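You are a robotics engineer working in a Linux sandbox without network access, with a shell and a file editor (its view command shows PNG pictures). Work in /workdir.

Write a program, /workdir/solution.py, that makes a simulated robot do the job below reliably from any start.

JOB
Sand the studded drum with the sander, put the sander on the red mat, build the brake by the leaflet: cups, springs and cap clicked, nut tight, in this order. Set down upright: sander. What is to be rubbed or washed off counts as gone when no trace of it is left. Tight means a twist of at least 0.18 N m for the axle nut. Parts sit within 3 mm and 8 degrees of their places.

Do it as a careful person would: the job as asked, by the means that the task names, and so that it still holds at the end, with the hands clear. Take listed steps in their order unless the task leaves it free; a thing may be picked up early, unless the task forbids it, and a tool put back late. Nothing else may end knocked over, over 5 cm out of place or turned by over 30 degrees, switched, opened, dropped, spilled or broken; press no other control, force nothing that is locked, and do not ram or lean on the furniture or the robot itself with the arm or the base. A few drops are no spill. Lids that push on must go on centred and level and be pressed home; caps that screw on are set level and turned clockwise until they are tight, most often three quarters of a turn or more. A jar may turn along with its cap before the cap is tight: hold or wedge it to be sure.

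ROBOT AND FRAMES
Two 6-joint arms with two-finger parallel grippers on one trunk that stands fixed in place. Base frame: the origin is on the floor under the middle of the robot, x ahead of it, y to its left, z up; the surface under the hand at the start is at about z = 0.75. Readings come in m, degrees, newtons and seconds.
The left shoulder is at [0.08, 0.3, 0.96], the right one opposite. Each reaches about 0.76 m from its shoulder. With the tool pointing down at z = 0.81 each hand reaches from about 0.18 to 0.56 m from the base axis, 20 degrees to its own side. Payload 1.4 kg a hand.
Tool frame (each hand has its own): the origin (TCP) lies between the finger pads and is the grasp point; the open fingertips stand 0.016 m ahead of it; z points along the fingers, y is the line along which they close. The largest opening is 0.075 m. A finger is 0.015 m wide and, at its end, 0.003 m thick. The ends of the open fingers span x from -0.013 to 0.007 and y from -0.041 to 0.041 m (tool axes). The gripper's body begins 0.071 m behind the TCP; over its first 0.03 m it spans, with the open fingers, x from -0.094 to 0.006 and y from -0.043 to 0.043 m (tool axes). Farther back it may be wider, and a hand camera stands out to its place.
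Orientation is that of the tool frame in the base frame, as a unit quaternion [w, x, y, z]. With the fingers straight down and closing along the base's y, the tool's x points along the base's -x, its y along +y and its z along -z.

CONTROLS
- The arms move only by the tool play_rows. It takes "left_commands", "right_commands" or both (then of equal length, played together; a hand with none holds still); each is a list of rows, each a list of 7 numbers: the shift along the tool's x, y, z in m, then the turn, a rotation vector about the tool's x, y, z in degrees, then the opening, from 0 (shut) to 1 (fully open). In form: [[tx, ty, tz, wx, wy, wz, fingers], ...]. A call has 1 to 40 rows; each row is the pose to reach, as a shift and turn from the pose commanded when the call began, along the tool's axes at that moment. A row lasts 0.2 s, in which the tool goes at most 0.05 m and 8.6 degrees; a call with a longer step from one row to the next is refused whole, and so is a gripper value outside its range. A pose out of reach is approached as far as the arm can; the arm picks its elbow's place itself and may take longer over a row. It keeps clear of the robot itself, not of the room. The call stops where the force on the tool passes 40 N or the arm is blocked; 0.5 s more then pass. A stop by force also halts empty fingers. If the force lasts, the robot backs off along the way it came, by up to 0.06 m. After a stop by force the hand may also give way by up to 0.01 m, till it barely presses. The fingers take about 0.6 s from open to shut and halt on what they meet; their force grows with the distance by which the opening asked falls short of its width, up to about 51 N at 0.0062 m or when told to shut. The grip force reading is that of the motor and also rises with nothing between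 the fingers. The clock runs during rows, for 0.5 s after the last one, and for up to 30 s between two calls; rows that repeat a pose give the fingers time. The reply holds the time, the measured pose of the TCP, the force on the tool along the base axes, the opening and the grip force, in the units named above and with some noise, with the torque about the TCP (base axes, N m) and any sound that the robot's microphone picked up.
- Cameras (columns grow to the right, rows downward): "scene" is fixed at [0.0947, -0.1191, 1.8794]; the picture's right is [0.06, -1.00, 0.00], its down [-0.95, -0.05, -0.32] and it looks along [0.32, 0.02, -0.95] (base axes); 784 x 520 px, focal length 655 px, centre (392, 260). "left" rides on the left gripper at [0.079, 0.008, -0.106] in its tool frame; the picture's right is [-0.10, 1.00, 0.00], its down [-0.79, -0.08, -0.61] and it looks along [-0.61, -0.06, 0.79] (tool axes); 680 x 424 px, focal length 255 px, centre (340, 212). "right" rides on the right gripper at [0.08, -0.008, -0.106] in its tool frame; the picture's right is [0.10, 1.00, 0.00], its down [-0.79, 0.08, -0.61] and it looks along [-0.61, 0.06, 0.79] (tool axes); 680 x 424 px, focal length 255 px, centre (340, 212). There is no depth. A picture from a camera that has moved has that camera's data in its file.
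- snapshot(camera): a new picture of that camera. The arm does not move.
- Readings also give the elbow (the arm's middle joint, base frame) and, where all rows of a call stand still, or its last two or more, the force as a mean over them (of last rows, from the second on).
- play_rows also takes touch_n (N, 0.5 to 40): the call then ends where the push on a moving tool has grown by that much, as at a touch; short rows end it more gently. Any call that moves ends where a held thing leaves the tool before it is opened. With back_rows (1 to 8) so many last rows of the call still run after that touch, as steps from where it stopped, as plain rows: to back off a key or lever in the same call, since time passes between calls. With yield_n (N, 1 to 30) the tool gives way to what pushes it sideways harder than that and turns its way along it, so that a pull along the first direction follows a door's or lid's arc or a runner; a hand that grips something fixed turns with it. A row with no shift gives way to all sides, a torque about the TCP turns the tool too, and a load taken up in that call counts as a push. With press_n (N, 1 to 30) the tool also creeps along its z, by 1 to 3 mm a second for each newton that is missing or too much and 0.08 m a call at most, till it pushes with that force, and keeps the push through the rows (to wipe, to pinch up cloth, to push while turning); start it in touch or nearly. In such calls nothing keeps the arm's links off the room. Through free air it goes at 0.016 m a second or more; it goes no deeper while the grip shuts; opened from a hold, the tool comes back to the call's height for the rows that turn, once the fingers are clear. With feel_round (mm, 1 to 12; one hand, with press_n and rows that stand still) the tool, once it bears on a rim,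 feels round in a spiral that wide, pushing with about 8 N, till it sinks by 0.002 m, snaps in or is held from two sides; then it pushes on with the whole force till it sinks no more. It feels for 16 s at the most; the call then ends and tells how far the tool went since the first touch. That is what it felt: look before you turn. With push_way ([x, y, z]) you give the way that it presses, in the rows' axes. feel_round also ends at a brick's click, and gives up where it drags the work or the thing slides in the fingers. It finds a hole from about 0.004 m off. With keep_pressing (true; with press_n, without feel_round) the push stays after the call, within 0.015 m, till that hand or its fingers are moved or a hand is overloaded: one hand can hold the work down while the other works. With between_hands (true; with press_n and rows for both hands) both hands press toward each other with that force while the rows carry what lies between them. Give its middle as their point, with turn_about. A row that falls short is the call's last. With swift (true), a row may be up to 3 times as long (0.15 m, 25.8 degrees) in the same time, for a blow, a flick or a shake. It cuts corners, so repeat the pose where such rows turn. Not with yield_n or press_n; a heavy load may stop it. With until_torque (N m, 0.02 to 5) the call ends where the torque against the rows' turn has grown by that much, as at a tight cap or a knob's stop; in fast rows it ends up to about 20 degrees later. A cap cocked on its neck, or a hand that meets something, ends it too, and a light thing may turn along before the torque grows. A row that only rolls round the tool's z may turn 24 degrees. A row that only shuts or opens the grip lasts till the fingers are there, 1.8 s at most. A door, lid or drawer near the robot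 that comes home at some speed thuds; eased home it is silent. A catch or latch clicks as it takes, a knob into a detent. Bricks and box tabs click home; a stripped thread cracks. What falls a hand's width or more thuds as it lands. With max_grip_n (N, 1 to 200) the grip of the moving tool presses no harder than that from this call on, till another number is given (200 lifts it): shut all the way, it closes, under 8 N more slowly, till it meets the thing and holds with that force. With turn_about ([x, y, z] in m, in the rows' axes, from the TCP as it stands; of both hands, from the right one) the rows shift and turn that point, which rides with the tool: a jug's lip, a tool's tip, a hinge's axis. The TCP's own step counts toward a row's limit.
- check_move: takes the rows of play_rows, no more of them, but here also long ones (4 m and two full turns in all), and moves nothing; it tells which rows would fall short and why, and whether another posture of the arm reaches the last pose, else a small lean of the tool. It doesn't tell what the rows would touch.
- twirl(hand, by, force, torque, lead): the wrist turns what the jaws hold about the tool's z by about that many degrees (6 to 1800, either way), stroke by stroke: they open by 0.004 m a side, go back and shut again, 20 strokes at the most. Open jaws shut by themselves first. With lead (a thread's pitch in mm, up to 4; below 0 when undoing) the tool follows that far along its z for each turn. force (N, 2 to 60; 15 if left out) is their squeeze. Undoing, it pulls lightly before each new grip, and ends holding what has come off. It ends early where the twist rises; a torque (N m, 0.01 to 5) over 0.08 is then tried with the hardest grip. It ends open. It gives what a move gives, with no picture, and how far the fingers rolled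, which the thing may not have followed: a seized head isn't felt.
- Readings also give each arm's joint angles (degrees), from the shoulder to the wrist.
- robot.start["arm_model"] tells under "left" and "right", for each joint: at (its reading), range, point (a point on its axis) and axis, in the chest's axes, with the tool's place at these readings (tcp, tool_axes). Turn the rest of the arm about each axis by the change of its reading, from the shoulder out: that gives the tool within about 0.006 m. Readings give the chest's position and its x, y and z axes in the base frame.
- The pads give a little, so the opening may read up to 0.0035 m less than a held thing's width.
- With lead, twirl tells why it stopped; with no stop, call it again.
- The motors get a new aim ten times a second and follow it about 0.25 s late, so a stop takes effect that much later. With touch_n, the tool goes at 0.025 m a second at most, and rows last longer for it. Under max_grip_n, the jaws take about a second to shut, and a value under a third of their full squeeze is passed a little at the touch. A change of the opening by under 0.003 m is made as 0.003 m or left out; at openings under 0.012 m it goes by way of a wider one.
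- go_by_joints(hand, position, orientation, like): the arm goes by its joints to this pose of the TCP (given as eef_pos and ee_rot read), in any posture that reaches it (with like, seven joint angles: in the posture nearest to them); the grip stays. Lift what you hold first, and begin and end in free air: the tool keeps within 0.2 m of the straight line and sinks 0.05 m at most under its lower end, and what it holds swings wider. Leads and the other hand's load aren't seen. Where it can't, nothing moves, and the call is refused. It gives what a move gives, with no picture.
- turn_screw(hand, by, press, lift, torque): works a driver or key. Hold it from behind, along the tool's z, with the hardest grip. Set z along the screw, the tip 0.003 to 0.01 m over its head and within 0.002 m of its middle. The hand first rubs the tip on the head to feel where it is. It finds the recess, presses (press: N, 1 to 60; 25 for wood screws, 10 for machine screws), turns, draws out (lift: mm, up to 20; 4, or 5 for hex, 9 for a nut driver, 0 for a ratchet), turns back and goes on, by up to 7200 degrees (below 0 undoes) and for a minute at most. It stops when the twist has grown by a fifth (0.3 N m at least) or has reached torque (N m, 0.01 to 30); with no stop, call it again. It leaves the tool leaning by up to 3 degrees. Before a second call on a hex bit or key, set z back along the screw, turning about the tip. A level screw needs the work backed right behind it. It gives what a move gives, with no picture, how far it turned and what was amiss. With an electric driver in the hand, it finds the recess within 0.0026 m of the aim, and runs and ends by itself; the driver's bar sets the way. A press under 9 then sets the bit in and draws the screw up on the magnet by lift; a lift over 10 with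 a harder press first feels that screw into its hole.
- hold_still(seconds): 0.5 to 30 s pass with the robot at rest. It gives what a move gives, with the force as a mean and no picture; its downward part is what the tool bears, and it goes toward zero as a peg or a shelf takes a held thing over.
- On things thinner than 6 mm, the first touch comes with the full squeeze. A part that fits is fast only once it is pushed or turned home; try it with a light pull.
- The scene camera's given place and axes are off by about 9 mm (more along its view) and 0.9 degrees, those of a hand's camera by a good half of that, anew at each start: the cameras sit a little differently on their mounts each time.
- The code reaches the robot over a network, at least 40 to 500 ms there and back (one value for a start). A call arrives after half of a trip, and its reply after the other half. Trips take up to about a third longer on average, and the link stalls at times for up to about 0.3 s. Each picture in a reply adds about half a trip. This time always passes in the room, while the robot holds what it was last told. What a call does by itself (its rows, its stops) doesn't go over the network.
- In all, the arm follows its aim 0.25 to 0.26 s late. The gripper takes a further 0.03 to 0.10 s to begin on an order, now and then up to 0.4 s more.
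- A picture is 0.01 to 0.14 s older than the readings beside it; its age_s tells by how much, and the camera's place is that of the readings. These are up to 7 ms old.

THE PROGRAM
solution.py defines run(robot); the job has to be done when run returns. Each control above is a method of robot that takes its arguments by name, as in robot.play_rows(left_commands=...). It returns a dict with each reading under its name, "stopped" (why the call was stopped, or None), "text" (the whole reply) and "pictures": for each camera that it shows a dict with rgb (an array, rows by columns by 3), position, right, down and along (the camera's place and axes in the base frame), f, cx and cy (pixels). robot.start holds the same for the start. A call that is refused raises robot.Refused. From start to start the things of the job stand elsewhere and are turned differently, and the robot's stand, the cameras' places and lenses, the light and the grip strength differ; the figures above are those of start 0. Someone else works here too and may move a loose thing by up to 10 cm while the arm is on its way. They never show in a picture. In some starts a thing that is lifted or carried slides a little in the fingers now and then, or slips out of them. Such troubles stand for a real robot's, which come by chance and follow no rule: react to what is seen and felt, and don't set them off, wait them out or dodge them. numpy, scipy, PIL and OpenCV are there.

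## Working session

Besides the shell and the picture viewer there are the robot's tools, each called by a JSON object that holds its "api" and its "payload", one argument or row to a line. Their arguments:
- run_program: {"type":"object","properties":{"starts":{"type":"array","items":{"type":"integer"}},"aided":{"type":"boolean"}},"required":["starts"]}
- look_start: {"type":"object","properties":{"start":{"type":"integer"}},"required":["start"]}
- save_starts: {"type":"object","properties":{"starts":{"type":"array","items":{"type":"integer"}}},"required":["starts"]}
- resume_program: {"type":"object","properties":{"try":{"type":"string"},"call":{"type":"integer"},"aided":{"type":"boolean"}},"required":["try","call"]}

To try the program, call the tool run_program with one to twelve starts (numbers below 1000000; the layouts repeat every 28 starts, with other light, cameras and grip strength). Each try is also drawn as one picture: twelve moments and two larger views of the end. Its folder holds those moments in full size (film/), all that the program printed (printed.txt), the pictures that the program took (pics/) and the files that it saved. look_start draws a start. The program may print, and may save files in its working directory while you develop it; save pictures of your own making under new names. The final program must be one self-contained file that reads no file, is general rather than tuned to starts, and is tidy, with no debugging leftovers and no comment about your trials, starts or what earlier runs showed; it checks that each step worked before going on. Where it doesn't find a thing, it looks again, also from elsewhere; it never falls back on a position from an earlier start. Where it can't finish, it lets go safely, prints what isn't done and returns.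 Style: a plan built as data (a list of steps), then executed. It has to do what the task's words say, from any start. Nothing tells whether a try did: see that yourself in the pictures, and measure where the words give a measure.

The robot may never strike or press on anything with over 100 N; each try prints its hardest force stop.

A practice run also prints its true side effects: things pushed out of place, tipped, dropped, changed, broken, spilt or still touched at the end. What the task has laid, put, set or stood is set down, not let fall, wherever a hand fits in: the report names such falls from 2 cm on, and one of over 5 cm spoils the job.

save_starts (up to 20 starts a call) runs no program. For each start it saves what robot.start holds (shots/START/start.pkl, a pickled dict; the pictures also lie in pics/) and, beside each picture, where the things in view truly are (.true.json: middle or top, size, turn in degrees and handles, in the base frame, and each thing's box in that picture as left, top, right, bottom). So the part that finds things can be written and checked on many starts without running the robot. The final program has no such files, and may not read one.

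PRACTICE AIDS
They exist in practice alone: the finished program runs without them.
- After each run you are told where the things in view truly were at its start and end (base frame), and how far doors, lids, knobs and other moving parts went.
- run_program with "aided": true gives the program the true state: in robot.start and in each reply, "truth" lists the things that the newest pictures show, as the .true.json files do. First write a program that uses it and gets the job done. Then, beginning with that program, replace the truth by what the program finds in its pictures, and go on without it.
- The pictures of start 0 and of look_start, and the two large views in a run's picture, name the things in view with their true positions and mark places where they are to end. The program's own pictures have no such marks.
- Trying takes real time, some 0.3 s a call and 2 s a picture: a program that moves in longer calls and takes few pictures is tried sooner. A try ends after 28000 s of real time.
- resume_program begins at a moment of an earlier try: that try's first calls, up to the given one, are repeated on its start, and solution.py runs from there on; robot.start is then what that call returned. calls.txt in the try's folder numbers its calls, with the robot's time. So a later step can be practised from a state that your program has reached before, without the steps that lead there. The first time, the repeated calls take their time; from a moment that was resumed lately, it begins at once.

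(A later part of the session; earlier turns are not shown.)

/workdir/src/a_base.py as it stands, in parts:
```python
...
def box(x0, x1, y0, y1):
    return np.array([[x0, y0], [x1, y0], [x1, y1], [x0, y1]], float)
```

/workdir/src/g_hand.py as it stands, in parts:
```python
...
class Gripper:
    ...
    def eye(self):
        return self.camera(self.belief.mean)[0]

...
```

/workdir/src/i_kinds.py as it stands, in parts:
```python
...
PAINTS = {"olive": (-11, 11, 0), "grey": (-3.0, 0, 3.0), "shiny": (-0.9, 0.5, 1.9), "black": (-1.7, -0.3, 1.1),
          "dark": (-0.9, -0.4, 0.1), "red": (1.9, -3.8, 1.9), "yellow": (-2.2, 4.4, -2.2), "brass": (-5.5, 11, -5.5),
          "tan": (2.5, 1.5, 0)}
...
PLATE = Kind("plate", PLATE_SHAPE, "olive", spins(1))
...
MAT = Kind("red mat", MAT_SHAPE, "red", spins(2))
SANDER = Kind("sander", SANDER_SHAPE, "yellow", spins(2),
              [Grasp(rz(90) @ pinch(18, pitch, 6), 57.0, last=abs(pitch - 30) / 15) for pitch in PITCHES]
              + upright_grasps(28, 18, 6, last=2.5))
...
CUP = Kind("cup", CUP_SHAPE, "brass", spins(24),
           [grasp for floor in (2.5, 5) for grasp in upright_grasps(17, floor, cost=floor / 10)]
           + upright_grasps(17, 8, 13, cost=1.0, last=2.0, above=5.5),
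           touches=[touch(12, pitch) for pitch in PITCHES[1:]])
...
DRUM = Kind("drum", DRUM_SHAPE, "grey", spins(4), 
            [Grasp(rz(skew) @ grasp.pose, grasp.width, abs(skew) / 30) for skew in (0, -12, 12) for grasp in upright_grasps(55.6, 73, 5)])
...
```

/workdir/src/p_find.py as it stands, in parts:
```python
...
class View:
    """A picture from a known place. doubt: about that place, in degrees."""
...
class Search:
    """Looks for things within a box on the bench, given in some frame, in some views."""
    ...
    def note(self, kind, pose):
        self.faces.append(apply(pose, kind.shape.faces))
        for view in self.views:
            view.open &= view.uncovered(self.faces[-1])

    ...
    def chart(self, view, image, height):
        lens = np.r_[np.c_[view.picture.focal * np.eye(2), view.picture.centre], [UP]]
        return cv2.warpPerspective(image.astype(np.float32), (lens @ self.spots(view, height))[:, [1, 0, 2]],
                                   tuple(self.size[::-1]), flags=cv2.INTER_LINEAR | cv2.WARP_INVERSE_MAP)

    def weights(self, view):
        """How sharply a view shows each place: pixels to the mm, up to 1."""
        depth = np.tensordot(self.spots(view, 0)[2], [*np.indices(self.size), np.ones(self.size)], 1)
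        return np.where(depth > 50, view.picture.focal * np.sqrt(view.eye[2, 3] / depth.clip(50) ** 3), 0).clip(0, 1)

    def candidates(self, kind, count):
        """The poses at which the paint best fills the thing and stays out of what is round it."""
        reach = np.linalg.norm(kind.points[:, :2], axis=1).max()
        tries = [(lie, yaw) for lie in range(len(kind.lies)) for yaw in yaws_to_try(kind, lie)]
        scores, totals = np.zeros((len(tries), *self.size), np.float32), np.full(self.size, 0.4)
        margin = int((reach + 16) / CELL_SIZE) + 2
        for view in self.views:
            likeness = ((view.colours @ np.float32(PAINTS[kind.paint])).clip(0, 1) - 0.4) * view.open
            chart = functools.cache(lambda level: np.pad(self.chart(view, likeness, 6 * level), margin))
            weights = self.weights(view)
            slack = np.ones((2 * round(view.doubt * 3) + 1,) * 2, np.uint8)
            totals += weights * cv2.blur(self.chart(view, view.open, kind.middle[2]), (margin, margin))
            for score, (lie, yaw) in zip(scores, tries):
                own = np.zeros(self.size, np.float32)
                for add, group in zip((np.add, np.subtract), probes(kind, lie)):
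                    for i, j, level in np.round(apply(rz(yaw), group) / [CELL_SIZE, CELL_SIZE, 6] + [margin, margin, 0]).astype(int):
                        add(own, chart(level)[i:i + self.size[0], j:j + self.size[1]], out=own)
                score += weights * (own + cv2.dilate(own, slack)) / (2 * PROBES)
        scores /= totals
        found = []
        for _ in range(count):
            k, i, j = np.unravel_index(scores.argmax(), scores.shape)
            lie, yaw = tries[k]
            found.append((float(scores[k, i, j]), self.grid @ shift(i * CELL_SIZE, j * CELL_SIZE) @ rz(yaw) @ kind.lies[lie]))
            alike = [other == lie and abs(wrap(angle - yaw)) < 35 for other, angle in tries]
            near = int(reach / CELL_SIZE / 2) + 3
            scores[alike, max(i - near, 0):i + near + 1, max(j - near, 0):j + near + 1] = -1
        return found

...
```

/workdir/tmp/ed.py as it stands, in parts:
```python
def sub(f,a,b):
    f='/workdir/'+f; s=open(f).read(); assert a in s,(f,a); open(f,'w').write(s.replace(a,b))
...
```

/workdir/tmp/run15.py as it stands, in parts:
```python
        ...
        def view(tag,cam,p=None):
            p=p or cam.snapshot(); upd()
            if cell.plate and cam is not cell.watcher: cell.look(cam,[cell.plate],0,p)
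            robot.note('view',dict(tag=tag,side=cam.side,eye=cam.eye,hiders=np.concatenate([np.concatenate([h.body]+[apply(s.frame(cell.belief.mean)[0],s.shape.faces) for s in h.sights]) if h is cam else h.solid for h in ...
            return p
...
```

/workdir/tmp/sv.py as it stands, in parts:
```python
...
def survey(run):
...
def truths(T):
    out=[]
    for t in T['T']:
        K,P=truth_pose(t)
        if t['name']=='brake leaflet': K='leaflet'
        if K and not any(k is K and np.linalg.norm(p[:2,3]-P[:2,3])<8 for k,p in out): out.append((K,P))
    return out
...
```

```bash
cd /workdir && cat src/g_hand.py src/j_cell.py
```

```text
# ---------------------------------------------------------------------------------------------
# A hand: where it truly is, and how its soft, sticky joints are brought to a pose.
# ---------------------------------------------------------------------------------------------

FULL_OPENING = 75.0
JOINT_RANGE = np.array([[-140, -80, 24, -84, 8, -114], [165, 112, 170, 84, 172, 114]])
USUAL_TORQUES = np.array([0, 9, 5, 0.7, 0, 0])
PLAY = 0.18
ERROR_SIGMA = np.array([[1.0, 0.8, 0.8, 1.5, 1.8, 2.2],       # of the joints' zeros
                        [0.0, 0.03, 0.04, 0.15, 0.15, 0.2],   # of their bend under 1 N m
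                        [0.04, 0.03, 0.02, 0.02, 0.04, 0.04]])  # of their backlash
ERROR_MEAN = np.array([[0.0] * 6, [0.0, 0.045, 0.03, 0.6, 0.7, 0.3], [0.16, 0.04, 0.0, 0.0, 0.07, 0.06]])
WOBBLE = np.array([0.05, 0.04, 0.05, 0.12, 0.12, 0.12])

# z; x of the edge on the camera's side and of the far edge; y of the inner and the outer face
FINGER_SECTIONS = [(-49, 6.3, -67.1, 3.1, 23.4), (-39, 6.3, -56.2, 2.6, 19.3), (-27, 6.3, -44.4, 2.0, 14.3),
                   (-15, 6.3, -33.5, 1.5, 9.0), (-3, 6.2, -23.1, 0.95, 6.0), (7, 6.2, -14.6, 0.5, 4.5),
                   (14, 6.2, -8.6, 0.2, 3.2), (16, 5.5, -6.2, 0.3, 2.9), (17, 4.2, -4.1, 0.6, 2.3)]
FINGERS = {s: loft([[(x, s * y, z) for x, y in [(far, inner), (near, inner), (near, outer), (far, outer)][::s]]
                    for z, near, far, inner, outer in FINGER_SECTIONS], BLACK, ends=(0, 1)) for s in (1, -1)}
PALM = (prism(box(-95, 8, -66, 66), -84, -49, BLACK) + prism(box(-85, -10, -34, 34), -250, -84, BLACK)).faces
STALK = (prism(box(0, 70, -10, 10), -126, -102, BLACK) + prism(box(62, 104, -32, 32), -134, -92, BLACK)).faces
BEAM = prism(ring(48, 6), -0.15, 1.15, BLACK).faces


def read_pose(reply, side):
    pose = shift(*np.array(reply[f"{side}_eef_pos"]) * 1000 - BENCH)
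    pose[:3, :3] = Rotation.from_quat(np.roll(reply[f"{side}_ee_rot"], -1)).as_matrix()
    return pose


class Gripper:
    """Where a hand, its fingers and its camera truly are, given the readings."""

    def __init__(self, belief, side, start):
        self.belief, self.side = belief, side
        self.mount = inv(read_pose(start, side)) @ Picture(start["pictures"][side]).told
        self.joints = np.delete(start[f"{side}_joint angles"], 2)
        self.slack = np.zeros(6)
        belief.reset((side, "errors"), ERROR_SIGMA.ravel(), ERROR_MEAN.ravel())
        belief.reset((side, "wobble"), WOBBLE)
        belief.reset((side, "foot"), [4.0, 3.0, 2.0, 0.3, 0.5, 0.0])
        belief.reset((side, "mount"), [4.5, 3.5, 4.5, 0.3, 0.3, 0.3])
        belief.reset((side, "jaws"), [0.2])
        self.opening = FULL_OPENING
        self.weight, self.bears = 0.0, np.zeros(3)   # of the load, and where on the tool it hangs
        self.push = np.zeros(3)                      # the force that the tool is to put on what it touches
        self.read(start)

    def read(self, reply, way=()):
        """Takes in a reply; way: joint angles that the arm has passed since the last one."""
        joints = inverse(self.side, read_pose(reply, self.side))
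        told = np.delete(reply[f"{self.side}_joint angles"], 2)
        if not np.abs(joints - told).max() < 0.5:
            joints = told
        steps = np.diff([self.joints, *way, joints], axis=0)
        for step in steps:
            self.slack = np.clip(self.slack + step / PLAY, -1, 1)
        kept = np.exp(-np.abs(steps).sum(0) / 12)
        self.belief.fade((self.side, "wobble"), kept, WOBBLE * np.sqrt(1 - kept ** 2))
        opening = reply[f"{self.side}_opening"] * 1000
        if opening != self.opening:
            self.belief.reset((self.side, "jaws"), [0.1 if opening > FULL_OPENING - 0.5 else 0.4 if opening else 3.0])
        self.joints, self.opening = joints, opening
        self.force = np.array(reply[f"{self.side}_ft_force"])
        self.torque = np.array(reply[f"{self.side}_wrist_torque"])
        self.terms = self.error_terms(joints, self.slack)

    def burden(self, joints):
        """The torques on the joints from the load and from the push."""
        point = apply(forward(self.side, joints), self.bears)
        return joint_torques(self.side, joints, -self.weight * UP - self.push, point)

    def error_terms(self, joints, slack):
        torques = weight_torques(self.side, joints) + self.burden(joints) - USUAL_TORQUES
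        return np.hstack([np.eye(6), np.diag(torques), -np.diag(slack)])

    def error(self, x):
        blocks = self.belief.blocks
        return self.terms @ x[blocks[self.side, "errors"]] + x[blocks[self.side, "wobble"]]

    def frame(self, x):
        links = link_poses(self.side, self.joints + self.error(x))
        motion, turns = np.zeros((6, len(x))), screws(self.side, links)
        motion[:, self.belief.blocks[self.side, "errors"]] = turns @ self.terms
        motion[:, self.belief.blocks[self.side, "wobble"]] = turns
        motion[:, self.belief.blocks[self.side, "foot"]] = adjoint(shift(*shoulder(self.side)))
        return self.foot(x) @ links[-1], motion

    def foot(self, x):
        place = shift(*shoulder(self.side))
        return place @ step_pose(x[self.belief.blocks[self.side, "foot"]]) @ inv(place)

    def camera(self, x):
        return self.belief.stepped(x, (self.side, "mount"), self.mount, shift(*self.mount[:3, 3]), self.frame)

    def finger(self, sign, x):
        (pose, motion), block = self.frame(x), self.belief.blocks[self.side, "jaws"]
        motion[:3, block] = sign * pose[:3, 1:2] / 2
        return pose @ shift(y=sign * (self.opening + x[block][0]) / 2), motion

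    @property
    def pose(self):
        return self.frame(self.belief.mean)[0]

    @property
    def eye(self):
        return self.camera(self.belief.mean)[0]

    @property
    def body(self):
        return apply(self.pose, PALM)

    @property
    def solid(self):
        """All of the hand and the arm that may hide things from another camera."""
        joints = [link[:3, 3] for link in link_poses(self.side, self.joints)[1:5]]
        fingers = [apply(sight.frame(self.belief.mean)[0], sight.shape.faces) for sight in self.sights]
        arm = [apply(along(*pair), BEAM * [1, 1, np.linalg.norm(pair[1] - pair[0])]) for pair in itertools.pairwise(joints)]
        return np.concatenate([self.body, apply(self.pose, STALK), *fingers, *arm])

    @property
    def sights(self):
        return [Sight(shape, functools.partial(self.finger, sign)) for sign, shape in FINGERS.items()]


ROWS_PER_CALL, ROW_SHIFT, ROW_TURN = 40, 42.0, 7.5
FRICTION = np.array([0.35, 0.9, 0.6, 0.45, 0.45, 0.45])          # how far each joint trails its aim
STIFFNESS = np.array([1.4, 1.4, 1.4, 0.175, 0.175, 0.175])       # N m for each degree that it trails


class Failed(Exception):
    """A step did not work."""


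def between(first, second, share):
    """The pose that is a share of the way from one pose to another."""
    return first @ step_pose(share * pose_step(inv(first) @ second))


def row_count(first, second, pace):
    step = pose_step(inv(first) @ second)
    return max(np.linalg.norm(step[:3]) / min(pace, ROW_SHIFT), np.linalg.norm(step[3:]) / ROW_TURN)


class Hand(Gripper):
    stays = False   # where it is, while the other one moves

    def __init__(self, robot, belief, side):
        super().__init__(belief, side, robot.start)
        self.robot, self.aim, self.jaws, self.synced = robot, self.joints.copy(), FULL_OPENING, False
        self.ahead, self.bias = np.zeros(6), np.zeros(6)
        self.held, self.grasp, self.parked = None, None, False

    def joints_for(self, pose):
        """The readings at which the tool is truly at a pose."""
        joints = inverse(self.side, inv(self.foot(self.belief.mean)) @ pose)
        if np.isnan(joints).any():
            raise Failed(f"the {self.side} arm is too short")
        errors = self.belief.mean[self.belief.blocks[self.side, "errors"]]
        return joints - self.error(self.belief.mean) - (self.error_terms(joints, self.slack) - self.terms) @ errors

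    def play(self, aims, jaws=None, **options):
        """Sends joint aims as rows, and tells why the robot stopped, if it did."""
        self.jaws = self.jaws if jaws is None else float(np.clip(jaws, 0, FULL_OPENING))
        rows, stride = [], 3.0 if options.get("swift") else 1.05
        for last, aim in zip([self.aim, *aims], aims):
            count = int(row_count(forward(self.side, last), forward(self.side, aim), ROW_SHIFT) / stride) + 1
            rows += list(np.linspace(last, aim, count + 1)[1:])
        for first in range(0, len(rows), ROWS_PER_CALL):
            batch = np.clip(rows[first:first + ROWS_PER_CALL], JOINT_RANGE[0] - 4, JOINT_RANGE[1] + 3)
            origin = inv(forward(self.side, self.aim))
            commands = [[*pose_step(origin @ forward(self.side, aim)) / [1e3, 1e3, 1e3, 1, 1, 1], self.jaws / FULL_OPENING]
                        for aim in batch]
            reply = self.robot.play_rows(**{f"{self.side}_commands": np.array(commands).tolist()}, **options)
            way = list(itertools.accumulate(batch, lambda q, aim: np.clip(q, aim - FRICTION, aim + FRICTION),
                                            initial=self.joints))
            self.read(reply, way if not reply["stopped"] and np.abs(batch - self.aim).max() > 4 else ())
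            self.aim, self.reply = batch[-1], reply
            trouble = reply["stopped"] or next((reply[key] for key in reply if "out of reach" in key), None)
            if trouble:
                self.aim, self.synced = self.joints.copy(), False
                return trouble
        return None

    def jump(self, aim):
        """Gives the robot a joint aim outright, and tells why it stopped, if it did."""
        pose = forward(self.side, aim)
        quaternion = np.roll(Rotation.from_matrix(pose[:3, :3]).as_quat(), 1)
        self.reply = self.robot.go_by_joints(hand=self.side, position=((pose[:3, 3] + BENCH) / 1000).tolist(),
                                             orientation=quaternion.tolist(), like=np.insert(aim, 2, 0).tolist())
        self.read(self.reply)
        self.synced = not self.reply["stopped"]
        self.aim = aim if self.synced else self.joints.copy()
        return self.reply["stopped"]

    def sync(self):
        """In free air: the robot's own aim is unknown after a stop."""
        if not self.synced:
            self.jump(self.aim)

    def lead(self, way):
        """Aims that draw the joints along a way: each runs ahead by its friction and by its burden."""
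        aims = []
        for last, joints in zip([self.joints, *way], way):
            self.ahead = np.clip(self.ahead + 6 * (joints - last), -FRICTION, FRICTION)
            aims.append(joints + self.ahead + self.bias - self.burden(joints) / STIFFNESS)
        return aims

    def follow(self, way, jaws=None, **options):
        return self.play(self.lead(way), jaws, **options)

    def line(self, goal, pace=ROW_SHIFT, start=None):
        """The joint readings along a straight line to a pose."""
        start = self.pose if start is None else start
        count = max(1, int(np.ceil(row_count(start, goal, pace))))
        return [self.joints_for(between(start, goal, k / count)) for k in range(1, count + 1)]

    def go(self, goal, pace=ROW_SHIFT, jaws=None, **options):
        return self.follow(self.line(goal, pace), jaws, **options)

    def settle(self, goal, point=(0, 0, 0), tolerance=(1.0, 1.0), tries=6):
        """Brings a point of the tool to where a pose has it, within tolerances sideways and in height."""
        for attempt in range(tries + 1):
            miss = apply(goal, point) - apply(self.pose, point)
            off = np.hypot(*miss[:2]) / tolerance[0], abs(miss[2]) / tolerance[1]
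            if max(off) < 1 or attempt == tries:
                return max(off)
            self.play([self.nudge(self.joints_for(goal))])

    def nudge(self, target):
        """The aim that works the joints, which have stuck short of a target, on towards it."""
        error = target - self.joints
        self.ahead = np.clip(np.where(error * self.ahead < 0, 0.4 * self.ahead, self.ahead) + 3 * error, -FRICTION, FRICTION)
        self.bias += np.where(np.abs(self.ahead) == FRICTION, 0.3 * error.clip(-1, 1), 0)
        return target + self.ahead + self.bias - self.burden(target) / STIFFNESS

    @property
    def points(self):
        """Points all over the hand and the forearm."""
        elbow, wrist, swing = (link[:3, 3] for link in link_poses(self.side, self.joints)[2:5])
        centres = np.r_[apply(self.pose, HAND_BALLS[:, :3]), np.linspace(elbow, wrist, 8), [swing]]
        radii = np.r_[HAND_BALLS[:, 3], [ARM_RADIUS] * 9]
        skin = centres[:, None] + radii[:, None, None] * ALL_ROUND
        return np.r_[skin.reshape(-1, 3), apply(self.pose, finger_points(self.opening))]

    def snapshot(self):
        return Picture(self.robot.snapshot(camera=self.side)["pictures"][self.side])


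def tool_pose(position, yaw, pitch, roll=0.0):
    """The fingers point down, then are raised by pitch towards the heading yaw."""
    return shift(*position) @ rz(yaw) @ ry(180 - pitch) @ rz(roll)


# ---------------------------------------------------------------------------------------------
# The cell: both hands and all known things; looking and travelling.
# ---------------------------------------------------------------------------------------------

KEEP_OUT = np.concatenate([cloud(prism(box(*plan), 0, height, GREY).faces, 8) for plan, height in
                          (((150, 260, -230, 230), 270), ((-150, 40, -900, -540), 145), ((80, 260, -1000, -725), 280))])
LOOSE_IN_HAND = np.array([0.5, 0.1, 0.5, 1.0, 2.5, 0.7])


class Watcher:
    """The fixed camera over the bench."""

    side, held, sights = "scene", None, []

    def __init__(self, robot, belief):
        self.robot, self.belief, self.told = robot, belief, Picture(robot.start["pictures"]["scene"]).told
        belief.reset("scene", [6.0, 6.0, 10.0, 0.7, 0.7, 0.7])

    def camera(self, x):
        return self.belief.stepped(x, "scene", self.told, self.told)

    @property
    def eye(self):
        return self.camera(self.belief.mean)[0]

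    def snapshot(self):
        return Picture(self.robot.snapshot(camera="scene")["pictures"]["scene"])


class Cell:
    def __init__(self, robot):
        self.robot, self.belief = robot, Belief()
        self.watcher = Watcher(robot, self.belief)
        self.hands = [Hand(robot, self.belief, side) for side in SIDES]
        self.things, self.plate = [], None

    def add(self, kind, pose, sigma):
        self.things.append(Thing(self.belief, kind, pose, sigma))
        return self.things[-1]

    @property
    def marks(self):
        """What shows where the brake is."""
        return [thing for thing in self.things if thing.kind is DRUM and thing.holder is self.plate] or [self.plate]

    def other(self, hand):
        return self.hands[1 - self.hands.index(hand)]

    def room(self, hand, without=()):
        points = [apply(thing.pose, thing.kind.points) for thing in self.things
                  if thing not in without and not isinstance(thing.holder, Hand)]
        if self.other(hand).stays:
            points.append(self.other(hand).points)
        points.append(apply(self.plate.pose, KEEP_OUT) if self.plate else np.zeros((1, 3)))
        held = hand.held
        load = apply(inv(hand.pose) @ held.pose, held.kind.points[::len(held.kind.points) // 250 + 1]) if held else np.zeros((0, 3))
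        return Room(hand, np.concatenate(points), load)

    def travel(self, hand, goal, jaws=None):
        """Goes to a pose by a free way."""
        if not self.other(hand).parked and not self.other(hand).stays:
            self.park(self.other(hand))
        self.move(hand, goal, jaws)

    def move(self, hand, goal, jaws=None):
        opening = hand.opening if jaws is None else max(jaws, hand.opening)
        way = self.room(hand).way(hand.pose, goal, opening)
        if way is None:
            raise Failed(f"no free way for the {hand.side} hand")
        joints = [hand.joints_for(pose) for pose in way]
        hand.parked = False
        trouble = hand.follow(joints + joints[-1:], jaws)
        if trouble:
            raise Failed(f"the {hand.side} hand was stopped: {trouble}")

    def park(self, hand):
        s = SIDES[hand.side]
        self.move(hand, tool_pose([260, s * 580, 220], s * 55, 28))
        hand.parked = True

    def slid(self, picture, camera, sight, reach):
        """The unknowns, changed so that a sight lies where its whole outline fits best."""
        belief = self.belief
        (pose,), chain = belief.relative(belief.mean, camera, [sight])
        outline = Outline(picture, sight.shape, pose)
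        slopes = outline.slopes(pose) @ chain
        linked = slopes @ belief.cov
        return belief.mean + linked.T @ np.linalg.solve(linked @ slopes.T + 30 * np.eye(len(slopes)),
                                                        outline.across @ outline.slide(reach)[0])

    def look(self, hand, things, reach=0, picture=None):
        """Takes a picture and sharpens the belief by it; tells whether the things were where they are thought to be."""
        picture = picture or hand.snapshot()
        if hand.held in things:
            hand.held.loosen(LOOSE_IN_HAND)
        eye = inv(hand.eye)
        near = [thing for thing in self.things if thing not in things
                and picture.shows(apply(eye @ thing.pose, thing.kind.points[::40])).any()]
        hiders = np.concatenate([own.body if own is hand else own.solid for own in self.hands]
                                + [apply(thing.pose, thing.kind.shape.faces) for thing in near])
        start = self.slid(picture, hand.camera, things[0].sight, reach) if reach else None
        fit = self.belief.fit(picture, hand.camera, [thing.sight for thing in things] + hand.sights, hiders, start=start)
        good = fit.surprise < 8 and all(score > 0.42 or count < 15 for score, count in zip(fit.scores, fit.counts))
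        if good:
            self.belief.accept(fit)
        DEBUG(self, hand, picture, things, fit, good)
        return good
```

```bash
cd /workdir && cat tmp/sv.py tmp/tf.py tmp/run15.py tmp/harness.py tmp/tools.py tmp/build.sh tmp/e
```

```text
from tools import *
def survey(run):
    V=[]; last=None; cal=[]
    for name,kw,r in calls(run):
        if name in('snapshot','start'): last=r
        if name=='view':
            p=Picture(unpack(last['pictures'][kw['side']])); V.append(dict(kw,pic=p))
        if name=='cal': cal.append(dict(kw,pic=Picture(unpack(last['pictures'][kw['side']]))))
        if name=='truth': T=kw
    return V,cal,T
STARTS=[1,5,8,22,4,10,13,16,19,25,26,9]
exec(open('tmp/harness.py').read().split('def truth_pose')[1].split('def save_state')[0].join(['def truth_pose','']))
def truths(T):
    out=[]
    for t in T['T']:
        K,P=truth_pose(t)
        if t['name']=='brake leaflet': K='leaflet'
        if K and not any(k is K and np.linalg.norm(p[:2,3]-P[:2,3])<8 for k,p in out): out.append((K,P))
    return out
def cover(pic,eye,faces):
    m=np.zeros(pic.rgb.shape[:2],np.uint8); f=apply(inv(eye),faces); f=f[(f[...,2]>5).all(1)]
    for t in pic.project(f).clip(-5000,5000).round().astype(np.int32): cv2.fillConvexPoly(m,t,1)
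    return cv2.dilate(m,np.ones((9,9),np.uint8))
from sv import *
LOG=lambda *a:None
ORDER=[[DRUM],[LEAFLET],[MAT],[SANDER],[RIGHT_SHOE,LEFT_SHOE],'other',[CAP],[BEARING],[BEARING],[CYLINDER],[SPACER],[WASHER],[SPRING],[SPRING],[NUT],[CUP],[CUP],[RACK]]
def test(s,verbose=False):
    V,cal,T=survey(f'057_start{s}'); tr=truths(T); t0=time.time()
    tr=[(LEAFLET,p@rz(90)) if k=='leaflet' else (k,p) for k,p in tr]+[(RACK,T['plate']@shift(70,200))]
    S=Search(T['plate'],box(-280,360,-480,480),[View(v['pic'],v['eye'],v['hiders']) for v in V if v['tag'] in('survey','scene')]); S.note(PLATE,T['plate']); out=[]
    for kinds in ORDER:
        if kinds=='other': kinds=[RIGHT_SHOE if k is LEFT_SHOE else LEFT_SHOE]
        m,k,p=S.find(kinds); S.note(k,p)
        c=[(np.linalg.norm(apply(p,k.middle)-apply(q,k.middle)),min(np.linalg.norm(pose_step(inv(p@u)@q)[3:]) for u in k.turns)) for K,q in tr if K is k]
        d,a=min(c) if c else (-1,0); bad=d>7 or a>10
        out.append(f"{k.name[-6:]}:{m:.1f}"+(f"!{d:.0f}/{a:.0f}{S.last}" if bad else f"/{d:.0f}"))
    print(s,f'{time.time()-t0:.0f}s',*out,flush=True)
if __name__=='__main__':
    for s in eval(sys.argv[1]): test(s)
OUTLOOKS=[((330,200,235),-15,20)]
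SURVEY=[((310,400,225),20,-3),((350,400,240),15,22),((410,330,245),5,38),((400,130,245),-15,35),((340,120,240),-15,18),((310,130,225),-10,-3)]
def run(robot):
    robot=start_dev(robot)
    try:
        cell=Cell(robot); T={}
        def upd():
            for t in robot.truth: T.setdefault((t['name'],tuple(t.get('centre',t.get('top')))),t)
        def view(tag,cam,p=None):
            p=p or cam.snapshot(); upd()
            if cell.plate and cam is not cell.watcher: cell.look(cam,[cell.plate],0,p)
            robot.note('view',dict(tag=tag,side=cam.side,eye=cam.eye,hiders=np.concatenate([np.concatenate([h.body]+[apply(s.frame(cell.belief.mean)[0],s.shape.faces) for s in h.sights]) if h is cam else h.solid for h in cell.hands]).astype(np.float32)))
            return p
        upd(); view('start',cell.watcher)
        for h in cell.hands: h.go(shift(z=50)@h.pose@ry(-15)); h.sync()
        for h in cell.hands:
            s=SIDES[h.side]
            for (x,y,z),yaw,pitch in OUTLOOKS: cell.move(h,tool_pose([x,s*y,z],s*yaw,pitch)); view('outlook',h)
            cell.park(h)
        sp=view('parked',cell.watcher)
        t=next(t for t in T.values() if t['name']=='axle washer'); W=truth_pose(t)[1]@rz(90); W[2,3]=0
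        cell.plate=P=cell.add(PLATE,W@shift(180,35),[3,3,.7,.01,.01,.3])
        for h in cell.hands:
            az=heading(P.pose[:3,3]-shoulder(h.side)); n=0; s=SIDES[h.side]
            for yaw,pitch,side,dist in [(0,15,0,150),(30,25,20,130),(-30,25,-20,130),(0,35,0,110),(0,0,0,130)]:
                g=tool_pose([0,0,0],az+yaw,pitch)@rx(side); g[:3,3]=P.pose[:3,3]+[0,0,70]-g[:3,:3]@[25,0,dist]
                if cell.room(h).free(g[None],75)[0]<18: continue
                cell.travel(h,g); p=h.snapshot()
                if not n: cell.belief.accept(cell.belief.fit(p,h.camera,h.sights,apply(h.pose,PALM),(8,5,3,2,1.3,.9,.7)))
                n+=cell.look(h,[P],50 if n<3 else 0,p); robot.note('cal',dict(side=h.side,told=p.told,eye=h.eye))
            for (x,y,z),yaw,pitch in SURVEY[::-1]:
                try: cell.travel(h,tool_pose([x,s*y,z],s*yaw,pitch)); view('survey',h)
                except Failed as e: LOG(e,x,y,z)
            cell.park(h)
        p=cell.watcher.snapshot(); cell.look(cell.watcher,[P],24,p); view('scene',cell.watcher,p)
        robot.note('truth',dict(T=list(T.values()),plate=P.pose)); save_state(cell,'surveyed')
    except Exception: LOG(_tb.format_exc()[-400:])
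from types import SimpleNamespace as NS
import pickle as _pk, time as _time, traceback as _tb
np.set_printoptions(precision=2,suppress=True,linewidth=200)
class Rec:
    """logs all calls"""
    def __init__(s,robot):
        s._r=robot; s.start=robot.start; s.Refused=robot.Refused; s.f=open('calls.pkl','wb'); s.n=0; s.truth=robot.start.get('truth'); s.note('start',{},robot.start)
    def note(s,name,kw,r=None):
        if isinstance(r,dict) and r.get('pictures'):
            r=dict(r); r['pictures']={k:{**{a:b for a,b in v.items() if a!='rgb'},'png':cv2.imencode('.png',v['rgb'])[1]} for k,v in r['pictures'].items()}
        _pk.dump((name,kw,r),s.f); s.f.flush()
    def __getattr__(s,name):
        fn=getattr(s._r,name)
        def call(**kw):
            s.n+=1
            try: r=fn(**kw)
            except s.Refused as e: s.note(name,kw,str(e)); raise
            s.note(name,kw,r)
            if r.get('truth'): s.truth=r['truth']
            if r.get('heard'): LOG('HEARD',r['heard'])
            return r
        return call
TRUTH=True
_DBG=dict(n=0,robot=None,pics=True)
def LOG(*a):
    print(f"[{_DBG['robot'].n}]",*[f'{x:.1f}' if isinstance(x,float) else x.round(1) if isinstance(x,np.ndarray) else x for x in a],file=_DBG['log'],flush=True)
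def DEBUG(cell,hand,pic,things,fit,good):
    n=_DBG['robot'].n
    LOG('look',hand.side[0],*[f'{t.kind.name}:{s:.2f}/{c}' for t,s,c in zip(things,fit.scores,fit.counts)],f'f{min(fit.scores[-2:]):.2f} s{fit.surprise:.1f}','' if good else 'BAD')
    eye=inv(hand.camera(fit.mean)[0]); items=[(s.shape,eye@s.frame(fit.mean)[0]) for s in [t.sight for t in things]+hand.sights]
    faces=np.concatenate([apply(p,s.faces) for s,p in items]); px=[]
    for s,p in items[:len(things)]:
        P=apply(p,s.points[s.edges(inv(p)[:3,3])]); P=P[P[:,2]>10]; px.append(pic.project(P[~hidden(P,faces,2.5)]))
    if TRUTH: LOG('   T',*[(t['name'][:6],(np.array(t['centre'])*1000-BENCH).astype(int).tolist(),t['yaw'],t['tilt']) for t in _DBG['robot'].truth or [] if 'centre' in t and any(th.kind.name.split()[-1] in t['name'] and np.linalg.norm(np.array(t['centre'])*1000-BENCH-apply(th.pose,th.kind.middle))<30 for th in things if th.kind is not PLATE)])
    _DBG['robot'].note('overlay',dict(n=n,px=px,good=good,side=hand.side,names=[t.kind.name for t in things]))
def TT(th):
    if not TRUTH: return ''
    c=apply(th.pose,th.kind.middle); L=[(np.linalg.norm(np.array(t['centre'])*1000-BENCH-c),t) for t in _DBG['robot'].truth or [] if 'centre' in t and th.kind.name.split()[-1] in t['name']]
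    if not L: return ''
    t=min(L,key=lambda a:a[0])[1]; return f"T{(np.array(t['centre'])*1000-BENCH).round().astype(int).tolist()}/{t['yaw']:.0f}/{t['tilt']}"
def start_dev(robot):
    robot=Rec(robot); _DBG['robot']=robot; _DBG['log']=open('log.txt','w'); return robot
def truth_pose(t):
    key='centre' if 'centre' in t else 'top'; p=np.array(t[key])*1000-BENCH; n=t['name']; T=shift(p[0],p[1],0)@rz(t['yaw'])
    if n=='relined shoe':
        T=shift(z=14)@T@rx(t['tilt'])@rz(90)@shift(.8,39,0)
        return (LEFT_SHOE,T@rx(180)) if t['tilt']>90 else (RIGHT_SHOE,T)
    if n=='return spring': return SPRING,(shift(z=16.2)@T if t['tilt']<30 else shift(z=5.3)@T@shift(y=-3.8)@rx(72))
    K={'hold-down cup':CUP,'wheel bearing':BEARING,'spacer tube':SPACER,'axle washer':WASHER,'axle nut':NUT,'dust cap':CAP,'sander':SANDER,'studded drum':DRUM,'wheel cylinder':CYLINDER,'red mat':MAT}.get(n)
    return K,(shift(z=12)@T if K is WASHER else T)
def save_state(cell,name):
    r=cell.robot
    for h in cell.hands+[cell.watcher]: h.robot=None
    cell.robot=None
    class P(_pk.Pickler):
        def persistent_id(s,o):
            if isinstance(o,Kind): return ('K',next(k for k,v in globals().items() if v is o and k.isupper()))
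            if isinstance(o,type) and o.__name__ in globals() and globals()[o.__name__] is o and o.__module__==Kind.__module__: return ('K',o.__name__)
    with open(f'state_{r.n+_DBG["n"]}.pkl','wb') as f: P(f).dump(cell)
    cell.robot=r
    for h in cell.hands+[cell.watcher]: h.robot=r
    LOG('saved',name,r.n+_DBG['n'])
def load_state(robot,path):
    class U(_pk.Unpickler):
        def persistent_load(s,p): return globals()[p[1]]
    cell=U(open(path,'rb')).load(); cell.robot=robot
    if not hasattr(cell,'watcher'): cell.watcher=Watcher(NS(start=_pk.load(open('/workdir/shots/'+path.split('_start')[1].split('/')[0]+'/start.pkl','rb'))),cell.belief)
    for h in cell.hands+[cell.watcher]: h.robot=robot
    return cell
def aided_cell(robot):
    cell=Cell(robot); T={}
    def upd():
        for t in robot.truth: T.setdefault((t['name'],tuple(t.get('centre',t.get('top')))),t)
    upd()
    for h in cell.hands: h.go(shift(z=50)@h.pose@ry(-15)); h.sync(); cell.park(h)
    robot.snapshot(camera='scene'); upd()
    for t in T.values():
        K,P=truth_pose(t)
        if K: cell.add(K,P,[6,6,.3,.01,.01,2] if K is not SPRING else [6,6,.4,3,3,2])
    W=next(t for t in cell.things if t.kind is WASHER).pose@rz(90); W[2,3]=0
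    cell.add(STAND,W,[3,3,.1,.01,.01,1]); cell.add(RACK,W@shift(250,235),[4,4,.2,.01,.01,1])
    cell.washer=first(cell,WASHER); cell.plate=P=cell.add(PLATE,W@shift(180,35),[3,3,.7,.01,.01,.3])
    for h in cell.hands:
        az=heading(P.pose[:3,3]-shoulder(h.side)); n=0
        for yaw,pitch,side,dist in [(0,15,0,150),(30,25,20,130),(-30,25,-20,130),(0,35,0,110),(0,0,0,130)]:
            g=tool_pose([0,0,0],az+yaw,pitch)@rx(side); g[:3,3]=P.pose[:3,3]+[0,0,70]-g[:3,:3]@[25,0,dist]
            if cell.room(h).free(g[None],75)[0]<18: continue
            cell.travel(h,g); p=h.snapshot()
            if not n: cell.belief.accept(cell.belief.fit(p,h.camera,h.sights,apply(h.pose,PALM),(8,5,3,2,1.3,.9,.7)))
            n+=cell.look(h,[P],50 if n<3 else 0,p)
        cell.park(h)
    return cell
def first(cell,K): return next(t for t in cell.things if t.kind is K and t.holder is None)
import sys,json,glob,pickle,os,time
import numpy as np,cv2
sys.path.insert(0,'/workdir/tmp')
from mont import mont
np.set_printoptions(precision=2,suppress=True,linewidth=200)
G={}
for f in sorted(glob.glob('/workdir/src/[a-z]_*.py')): exec(compile(open(f).read(),f,'exec'),globals())
def load(f):
    c=json.load(open(f.replace('.png','.json'))); c['rgb']=cv2.imread(f)[...,::-1]; p=Picture(c); p.file=f; return p
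def overlay(pic,items,zoom=3,crop=None,flip=True,margin=20,col=None,vis=True):
    """items: list of (shape,pose in camera)"""
    faces=[apply(p,s.faces) for s,p in items]
    px=[]
    for k,(s,p) in enumerate(items):
        i=s.edges(inv(p)[:3,3]); P=apply(p,s.points[i]); P=P[P[:,2]>10]
        if vis: P=P[~hidden(P,np.concatenate(faces),2.5)]
        px.append(pic.project(P))
    if crop is None:
        a=px[0] if len(px[0]) else np.array([[340,212.]]); crop=[*(np.maximum(a.min(0)-margin,0)).astype(int),*np.minimum(a.max(0)+margin,pic.size).astype(int)]
    x0,y0,x1,y1=crop
    if x1<=x0+2 or y1<=y0+2: x0,y0,x1,y1=0,0,*pic.size
    im=cv2.resize(pic.rgb[y0:y1,x0:x1,::-1],None,fx=zoom,fy=zoom,interpolation=cv2.INTER_CUBIC)
    cols=[(0,255,0),(255,0,255),(255,255,0),(0,200,255),(255,100,0)]
    for k,a in enumerate(px):
        for q in a: cv2.circle(im,tuple((((q-[x0,y0]+0.5)*zoom-0.5)*16).round().astype(int).tolist()),10 if zoom<5 else 16,cols[k%5],-1,cv2.LINE_AA,4)
    return np.ascontiguousarray(im[::-1,::-1]) if flip else im
def finger_blind(pic,side):
    g=cv2.GaussianBlur(pic.rgb,(0,0),1).astype(int)
    m=np.zeros(g.shape[:2],np.uint8)
    for poly in ([[270,175],[282,200],[280,424],[100,424],[110,310]],[[412,165],[398,190],[400,424],[580,424],[580,300]]):
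        poly=np.array(poly)
        if side=='right': poly[:,0]=679-poly[:,0]
        cv2.fillPoly(m,[poly],1)
    m[310:]=1
    pic.blind=m
def read_pose(r,side):
    q=r[side+'_ee_rot']; T=np.eye(4); T[:3,:3]=Rotation.from_quat([*q[1:],q[0]]).as_matrix(); T[:3,3]=np.array(r[side+'_eef_pos'])*1000-BENCH; return T
def snaps(run,tag=None):
    L=pickle.load(open(f'runs/{run}/log.pkl','rb')); out=[]; last=L[0]['r']
    for l in L:
        if l['kind']=='snap':
            p=Picture(l['pic']); p.side=l['side']; p.tag=l['tag']; p.r=last; p.l=l
            if tag is None or l['tag']==tag: out.append(p)
        else: last=l['r']
    return out
def show(p,crop=None,zoom=1,flip=True,gamma=1):
    im=p.rgb[...,::-1]
    if crop is not None: im=im[crop[1]:crop[3],crop[0]:crop[2]]
    if gamma!=1: im=(255*(im/255.)**gamma).astype(np.uint8)
    if flip: im=im[::-1,::-1]
    return cv2.resize(im,None,fx=zoom,fy=zoom,interpolation=cv2.INTER_CUBIC)
def calls(run):
    out=[]
    with open(glob.glob(f'/workdir/runs/{run}*/calls.pkl')[0] if '_' not in run else f'/workdir/runs/{run}/calls.pkl','rb') as f:
        while True:
            try: c=pickle.load(f)
            except Exception: break
            out.append(c)
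    return out
def unpack(v): return {**v,'rgb':cv2.imdecode(v['png'],1)}
#!/bin/bash
cd /workdir; cat src/[a-z]_*.py tmp/harness.py tmp/fitp.py "$@" > solution.py
#!/bin/bash
cd /workdir; export OMP_NUM_THREADS=1; (echo "import sys; sys.path.insert(0,'/workdir/tmp')"; echo "from ed import *"; cat) | python -
```

```bash
cd /workdir && tmp/e <<'E'
from sv import *
import tf
s=13
V,cal,T=survey(f'057_start{s}'); tr=truths(T)
S=Search(T['plate'],box(-280,360,-480,480),[View(v['pic'],v['eye'],v['hiders']) for v in V if v['tag'] in('survey','scene')]); S.note(PLATE,T['plate'])
print(len(S.views), S.size)
ims=[]
for v in S.views:
    im=S.chart(v,v.picture.rgb[...,::-1]*v.open[...,None],0)*(S.weights(v)>0)[...,None]
    ims.append(np.ascontiguousarray(im.astype(np.uint8)[::-1,::-1]))
    print(v.eye[:3,3], S.weights(v).max(), v.open.mean())
while len(ims)%4: ims.append(ims[0]*0)
cv2.imwrite('tmp/m1.png',np.vstack([np.hstack(ims[k:k+4]) for k in range(0,len(ims),4)]))
for K in (DRUM,MAT,SANDER,CUP):
    print(K.name,[(round(a,2),p[:2,3].round()) for a,p in S.candidates(K,3)],[p[:2,3].round() for k,p in tr if k is K])
E
```

```text
13 [213 320]
[245.24 146.49 326.58] 1.0 0.6255722807991121
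[243.45 150.78 310.4 ] 1.0 0.6018139567147613
[287.67 166.44 285.22] 1.0 0.6156770255271921
[291.25 325.43 279.68] 1.0 0.6175048557158712
[249.84 379.78 302.37] 1.0 0.6048349056603773
[244.93 382.56 325.08] 1.0 0.5932089345172031
[ 233.92 -151.48  336.34] 1.0 0.7100582685904551
[ 231.49 -157.12  318.54] 1.0 0.6920817147613763
[ 273.46 -170.54  288.04] 1.0 0.653860294117647
[ 274.66 -327.22  280.03] 1.0 0.7354501942286349
[ 235.06 -378.28  307.79] 1.0 0.7359149556048835
[ 234.24 -380.99  335.23] 1.0 0.7347149001109878
[ 194.77 -140.74 1129.71] 0.4436032916385521 0.8685292386185244
drum [(1.53, array([445., 103.])), (1.5, array([445.,  97.])), (1.07, array([451., 154.]))] [array([ 444., -170.])]
red mat [(1.25, array([406., 160.])), (1.16, array([406., 160.])), (1.15, array([409.,  79.]))] [array([ 260., -220.])]
sander [(1.26, array([391., 172.])), (1.17, array([388., 172.])), (1.1, array([385., 127.]))] [array([256., -91.])]
cup [(0.94, array([382., 187.])), (0.77, array([382.,  55.])), (0.74, array([373., 127.]))] [array([268., 478.]), array([283., 359.])]
```

View /workdir/tmp/m1.png

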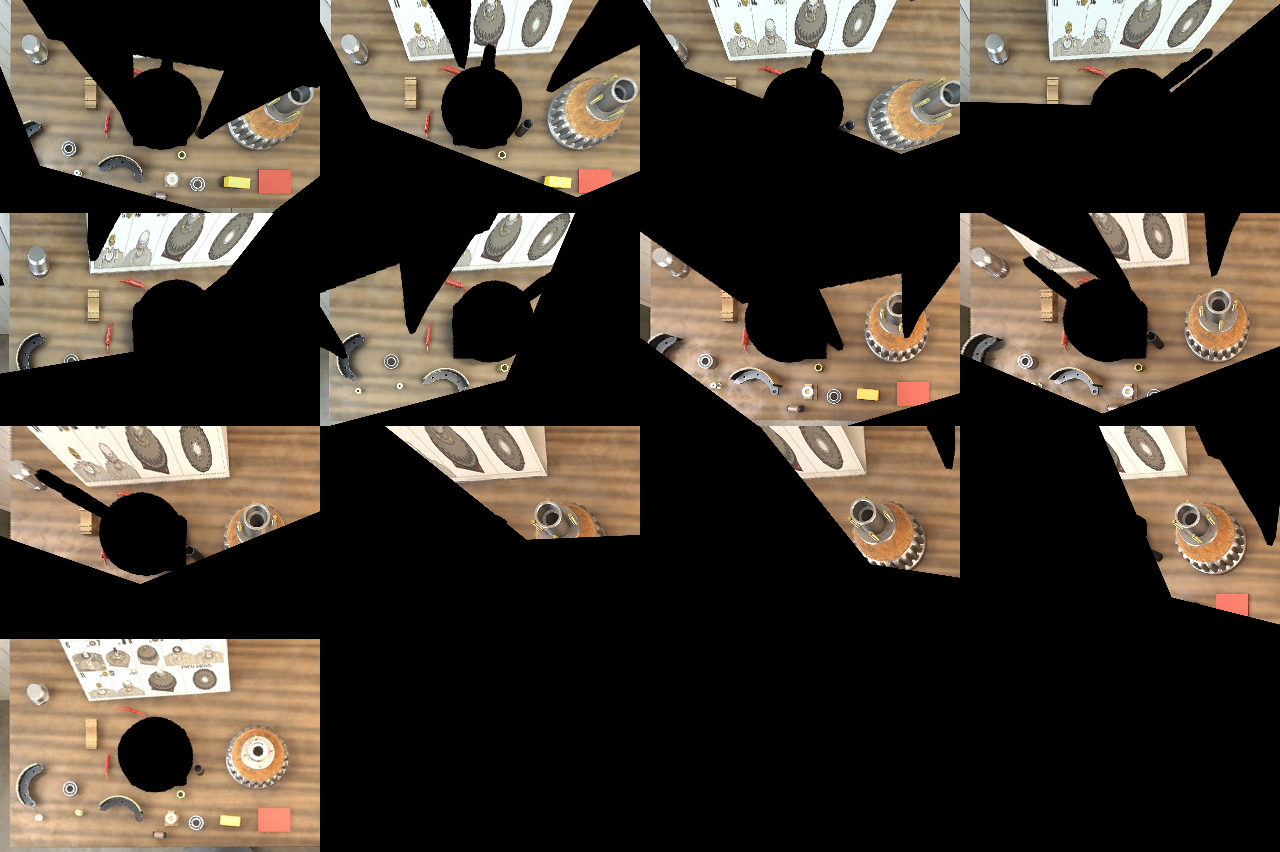

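```bash
cd /workdir && tmp/e <<'E'
sub('src/p_find.py','((view.colours @ np.float32(PAINTS[kind.paint])).clip(0, 1) - 0.4) * view.open','(view.colours @ np.float32(PAINTS[kind.paint])).clip(0, 1) * view.open')
E
cat tmp/ed.py; export OMP_NUM_THREADS=1; (python tmp/tf.py "[13,1,5]" & python tmp/tf.py "[8,4,10]"; wait)
```

```text
def sub(f,a,b):
    f='/workdir/'+f; s=open(f).read(); assert a in s,(f,a); open(f,'w').write(s.replace(a,b))
def cut(f,a,b,new):
    f='/workdir/'+f; s=open(f).read(); i=s.index(a); j=s.index(b,i+1) if b else len(s); open(f,'w').write(s[:i]+new+s[j:])
8 13s drum:1.1!319/39[(0.71, np.float64(0.19)), (0.68, np.float64(0.17))] eaflet:2.1/1 ed mat:2.3/2 sander:1.9/3 t shoe:2.6!287/16[(2.16, np.float64(0.23)), (2.02, np.float64(0.24)), (1.51, np.float64(0.29))] t shoe:3.5!43/179[(3.12, np.float64(0.18)), (2.28, np.float64(0.22))] cap:0.8!172/5[(0.36, np.float64(0.23)), (0.3, np.float64(0.21)), (0.31, np.float64(0.18))] earing:2.2/3 earing:2.1/3 linder:1.6!306/80[(0.7, np.float64(0.44)), (0.75, np.float64(0.41)), (0.74, np.float64(0.41))] spacer:1.8/1 washer:2.3/3 spring:2.0/2 spring:2.0/3 nut:1.9/1 cup:2.2/4 cup:1.9/5 rack:1.6/3
13 14s drum:0.8!304/40[(0.38, np.float64(0.22)), (0.39, np.float64(0.11)), (0.41, np.float64(0.09))] eaflet:2.0/-1 ed mat:2.4/2 sander:2.0/2 t shoe:1.9!442/170[(1.39, np.float64(0.24)), (1.21, np.float64(0.32)), (1.02, np.float64(0.35))] t shoe:1.9!226/62[(1.44, np.float64(0.22)), (1.29, np.float64(0.19)), (0.93, np.float64(0.28))] cap:1.6!9/1[(0.26, np.float64(0.65)), (0.42, np.float64(0.25)), (0.29, np.float64(0.2))] earing:2.2/1 earing:2.1/2 linder:1.1!58/54[(0.48, np.float64(0.33)), (0.57, np.float64(0.28)), (0.59, np.float64(0.25))] spacer:1.9/0 washer:0.9!710/0[(0.6, np.float64(0.14)), (0.44, np.float64(0.19)), (0.4, np.float64(0.17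))] spring:2.2/2 spring:2.2/4 nut:2.1/0 cup:1.4/1 cup:1.8/1 rack:1.5/3
1 14s drum:1.1!249/43[(0.64, np.float64(0.26)), (0.58, np.float64(0.22)), (0.4, np.float64(0.11))] eaflet:1.1/-1 ed mat:2.4/3 sander:1.9/3 t shoe:2.0!337/25[(1.65, np.float64(0.19)), (1.52, np.float64(0.15)), (1.22, np.float64(0.21))] t shoe:1.3!184/179[(1.1, np.float64(0.11)), (0.83, np.float64(0.18)), (0.82, np.float64(0.13))] cap:1.7/2 earing:2.1/1 earing:2.1/1 linder:1.3!117/84[(0.48, np.float64(0.4)), (0.5, np.float64(0.35)), (0.5, np.float64(0.27))] spacer:1.9/2 washer:1.1!426/0[(0.4, np.float64(0.36)), (0.49, np.float64(0.16)), (0.4, np.float64(0.2))] spring:2.1/4 spring:1.8/6 nut:2.0/2 cup:1.8/2 cup:1.8/0 rack:1.6/2
4 15s drum:1.4!399/11[(0.83, np.float64(0.31)), (0.91, np.float64(0.23)), (0.67, np.float64(0.2))] eaflet:1.4/-1 ed mat:1.1!34/1[(0.28, np.float64(0.38)), (0.43, np.float64(0.11)), (0.39, np.float64(0.09))] sander:0.7!5/25[(0.23, np.float64(0.24)), (0.24, np.float64(0.19)), (0.2, np.float64(0.18))] t shoe:2.2!491/171[(1.64, np.float64(0.29)), (1.54, np.float64(0.27)), (1.39, np.float64(0.3))] t shoe:1.7!545/34[(1.27, np.float64(0.22)), (1.05, np.float64(0.15)), (0.98, np.float64(0.18))] cap:0.8!260/3[(0.28, np.float64(0.24)), (0.22, np.float64(0.24)), (0.23, np.float64(0.21))] earing:2.0/6 earing:2.0/6 linder:1.1!539/88[(0.44, np.float64(0.33)), (0.45, np.float64(0.3)), (0.41, np.float64(0.26))] spacer:1.1!519/2[(0.24, np.float64(0.42)), (0.21, np.float64(0.37)), (0.28, np.float64(0.3))] washer:1.5!335/0[(0.4, np.float64(0.57)), (0.38, np.float64(0.48)), (0.37, np.float64(0.26))] spring:1.4!526/20[(0.96, np.float64(0.23)), (0.9, np.float64(0.21)), (0.83, np.float64(0.15))] spring:1.1!555/10[(0.52, np.float64(0.28)), (0.53, np.float64(0.27)), (0.6, np.float64(0.23))] nut:1.3!12/3[(0.57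, np.float64(0.36)), (0.6, np.float64(0.3)), (0.41, np.float64(0.31))] cup:2.0/4 cup:2.0/4 rack:1.5/5
10 10s drum:1.1!269/36[(0.58, np.float64(0.26)), (0.46, np.float64(0.23)), (0.4, np.float64(0.14))] eaflet:2.1/-1 ed mat:2.3!7/0[(0.74, np.float64(0.78)), (0.52, np.float64(0.12)), (0.49, np.float64(0.11))] sander:1.9!8/0[(0.52, np.float64(0.71)), (0.32, np.float64(0.39)), (0.42, np.float64(0.32))] t shoe:1.6!441/178[(0.86, np.float64(0.36)), (1.14, np.float64(0.15)), (0.91, np.float64(0.12))] t shoe:1.9!9/1[(0.62, np.float64(0.63)), (0.65, np.float64(0.25)), (0.64, np.float64(0.2))] cap:1.0!259/6[(0.38, np.float64(0.29)), (0.29, np.float64(0.19)), (0.29, np.float64(0.18))] earing:2.2/7 earing:0.9!85/4[(0.35, np.float64(0.25)), (0.31, np.float64(0.13)), (0.31, np.float64(0.12))] linder:1.4!326/65[(0.43, np.float64(0.47)), (0.55, np.float64(0.21)), (0.49, np.float64(0.23))] spacer:2.0!8/2[(0.42, np.float64(0.77)), (0.34, np.float64(0.74)), (0.37, np.float64(0.32))] washer:0.8!687/0[(0.54, np.float64(0.15)), (0.43, np.float64(0.17)), (0.38, np.float64(0.17))] spring:2.1!11/0[(0.62, np.float64(0.72)), (0.5, np.float64(0.72)), (0.56, np.float64(0.62))] spring:1.9!11/0[(0.5, np.float64(0.72)), (0.44, np.float64(0.55)), (0.34, np.float64(0.6))] nut:2.0!8/0[(0.67, np.float64(0.66)), (0.68, np.float64(0.65)), (0.48, np.float64(0.3))] cup:2.1!9/5[(0.61, np.float64(0.76)), (0.37, np.float64(0.53))] cup:1.4!542/5[(0.37, np.float64(0.53)), (0.25, np.float64(0.47)), (0.24, np.float64(0.4))] rack:1.6/0
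5 11s drum:2.2!350/18[(1.73, np.float64(0.22)), (1.36, np.float64(0.21))] eaflet:1.6/-1 ed mat:2.4/5 sander:1.8/3 t shoe:2.0!432/126[(1.57, np.float64(0.2)), (1.19, np.float64(0.17)), (1.14, np.float64(0.17))] t shoe:1.3!231/170[(0.79, np.float64(0.27)), (0.98, np.float64(0.14))] cap:1.1!121/4[(0.38, np.float64(0.36)), (0.31, np.float64(0.34)), (0.31, np.float64(0.3))] earing:2.1/2 earing:2.1/1 linder:1.3!312/35[(0.56, np.float64(0.39)), (0.51, np.float64(0.31)), (0.56, np.float64(0.23))] spacer:1.9/0 washer:2.1/1 spring:1.9/5 spring:1.8!9/1[(0.52, np.float64(0.63)), (0.42, np.float64(0.56)), (0.51, np.float64(0.5))] nut:1.9/3 cup:2.1/2 cup:2.0/0 rack:1.1!47/0[(0.42, np.float64(0.36)), (0.43, np.float64(0.28)), (0.44, np.float64(0.22))]
```

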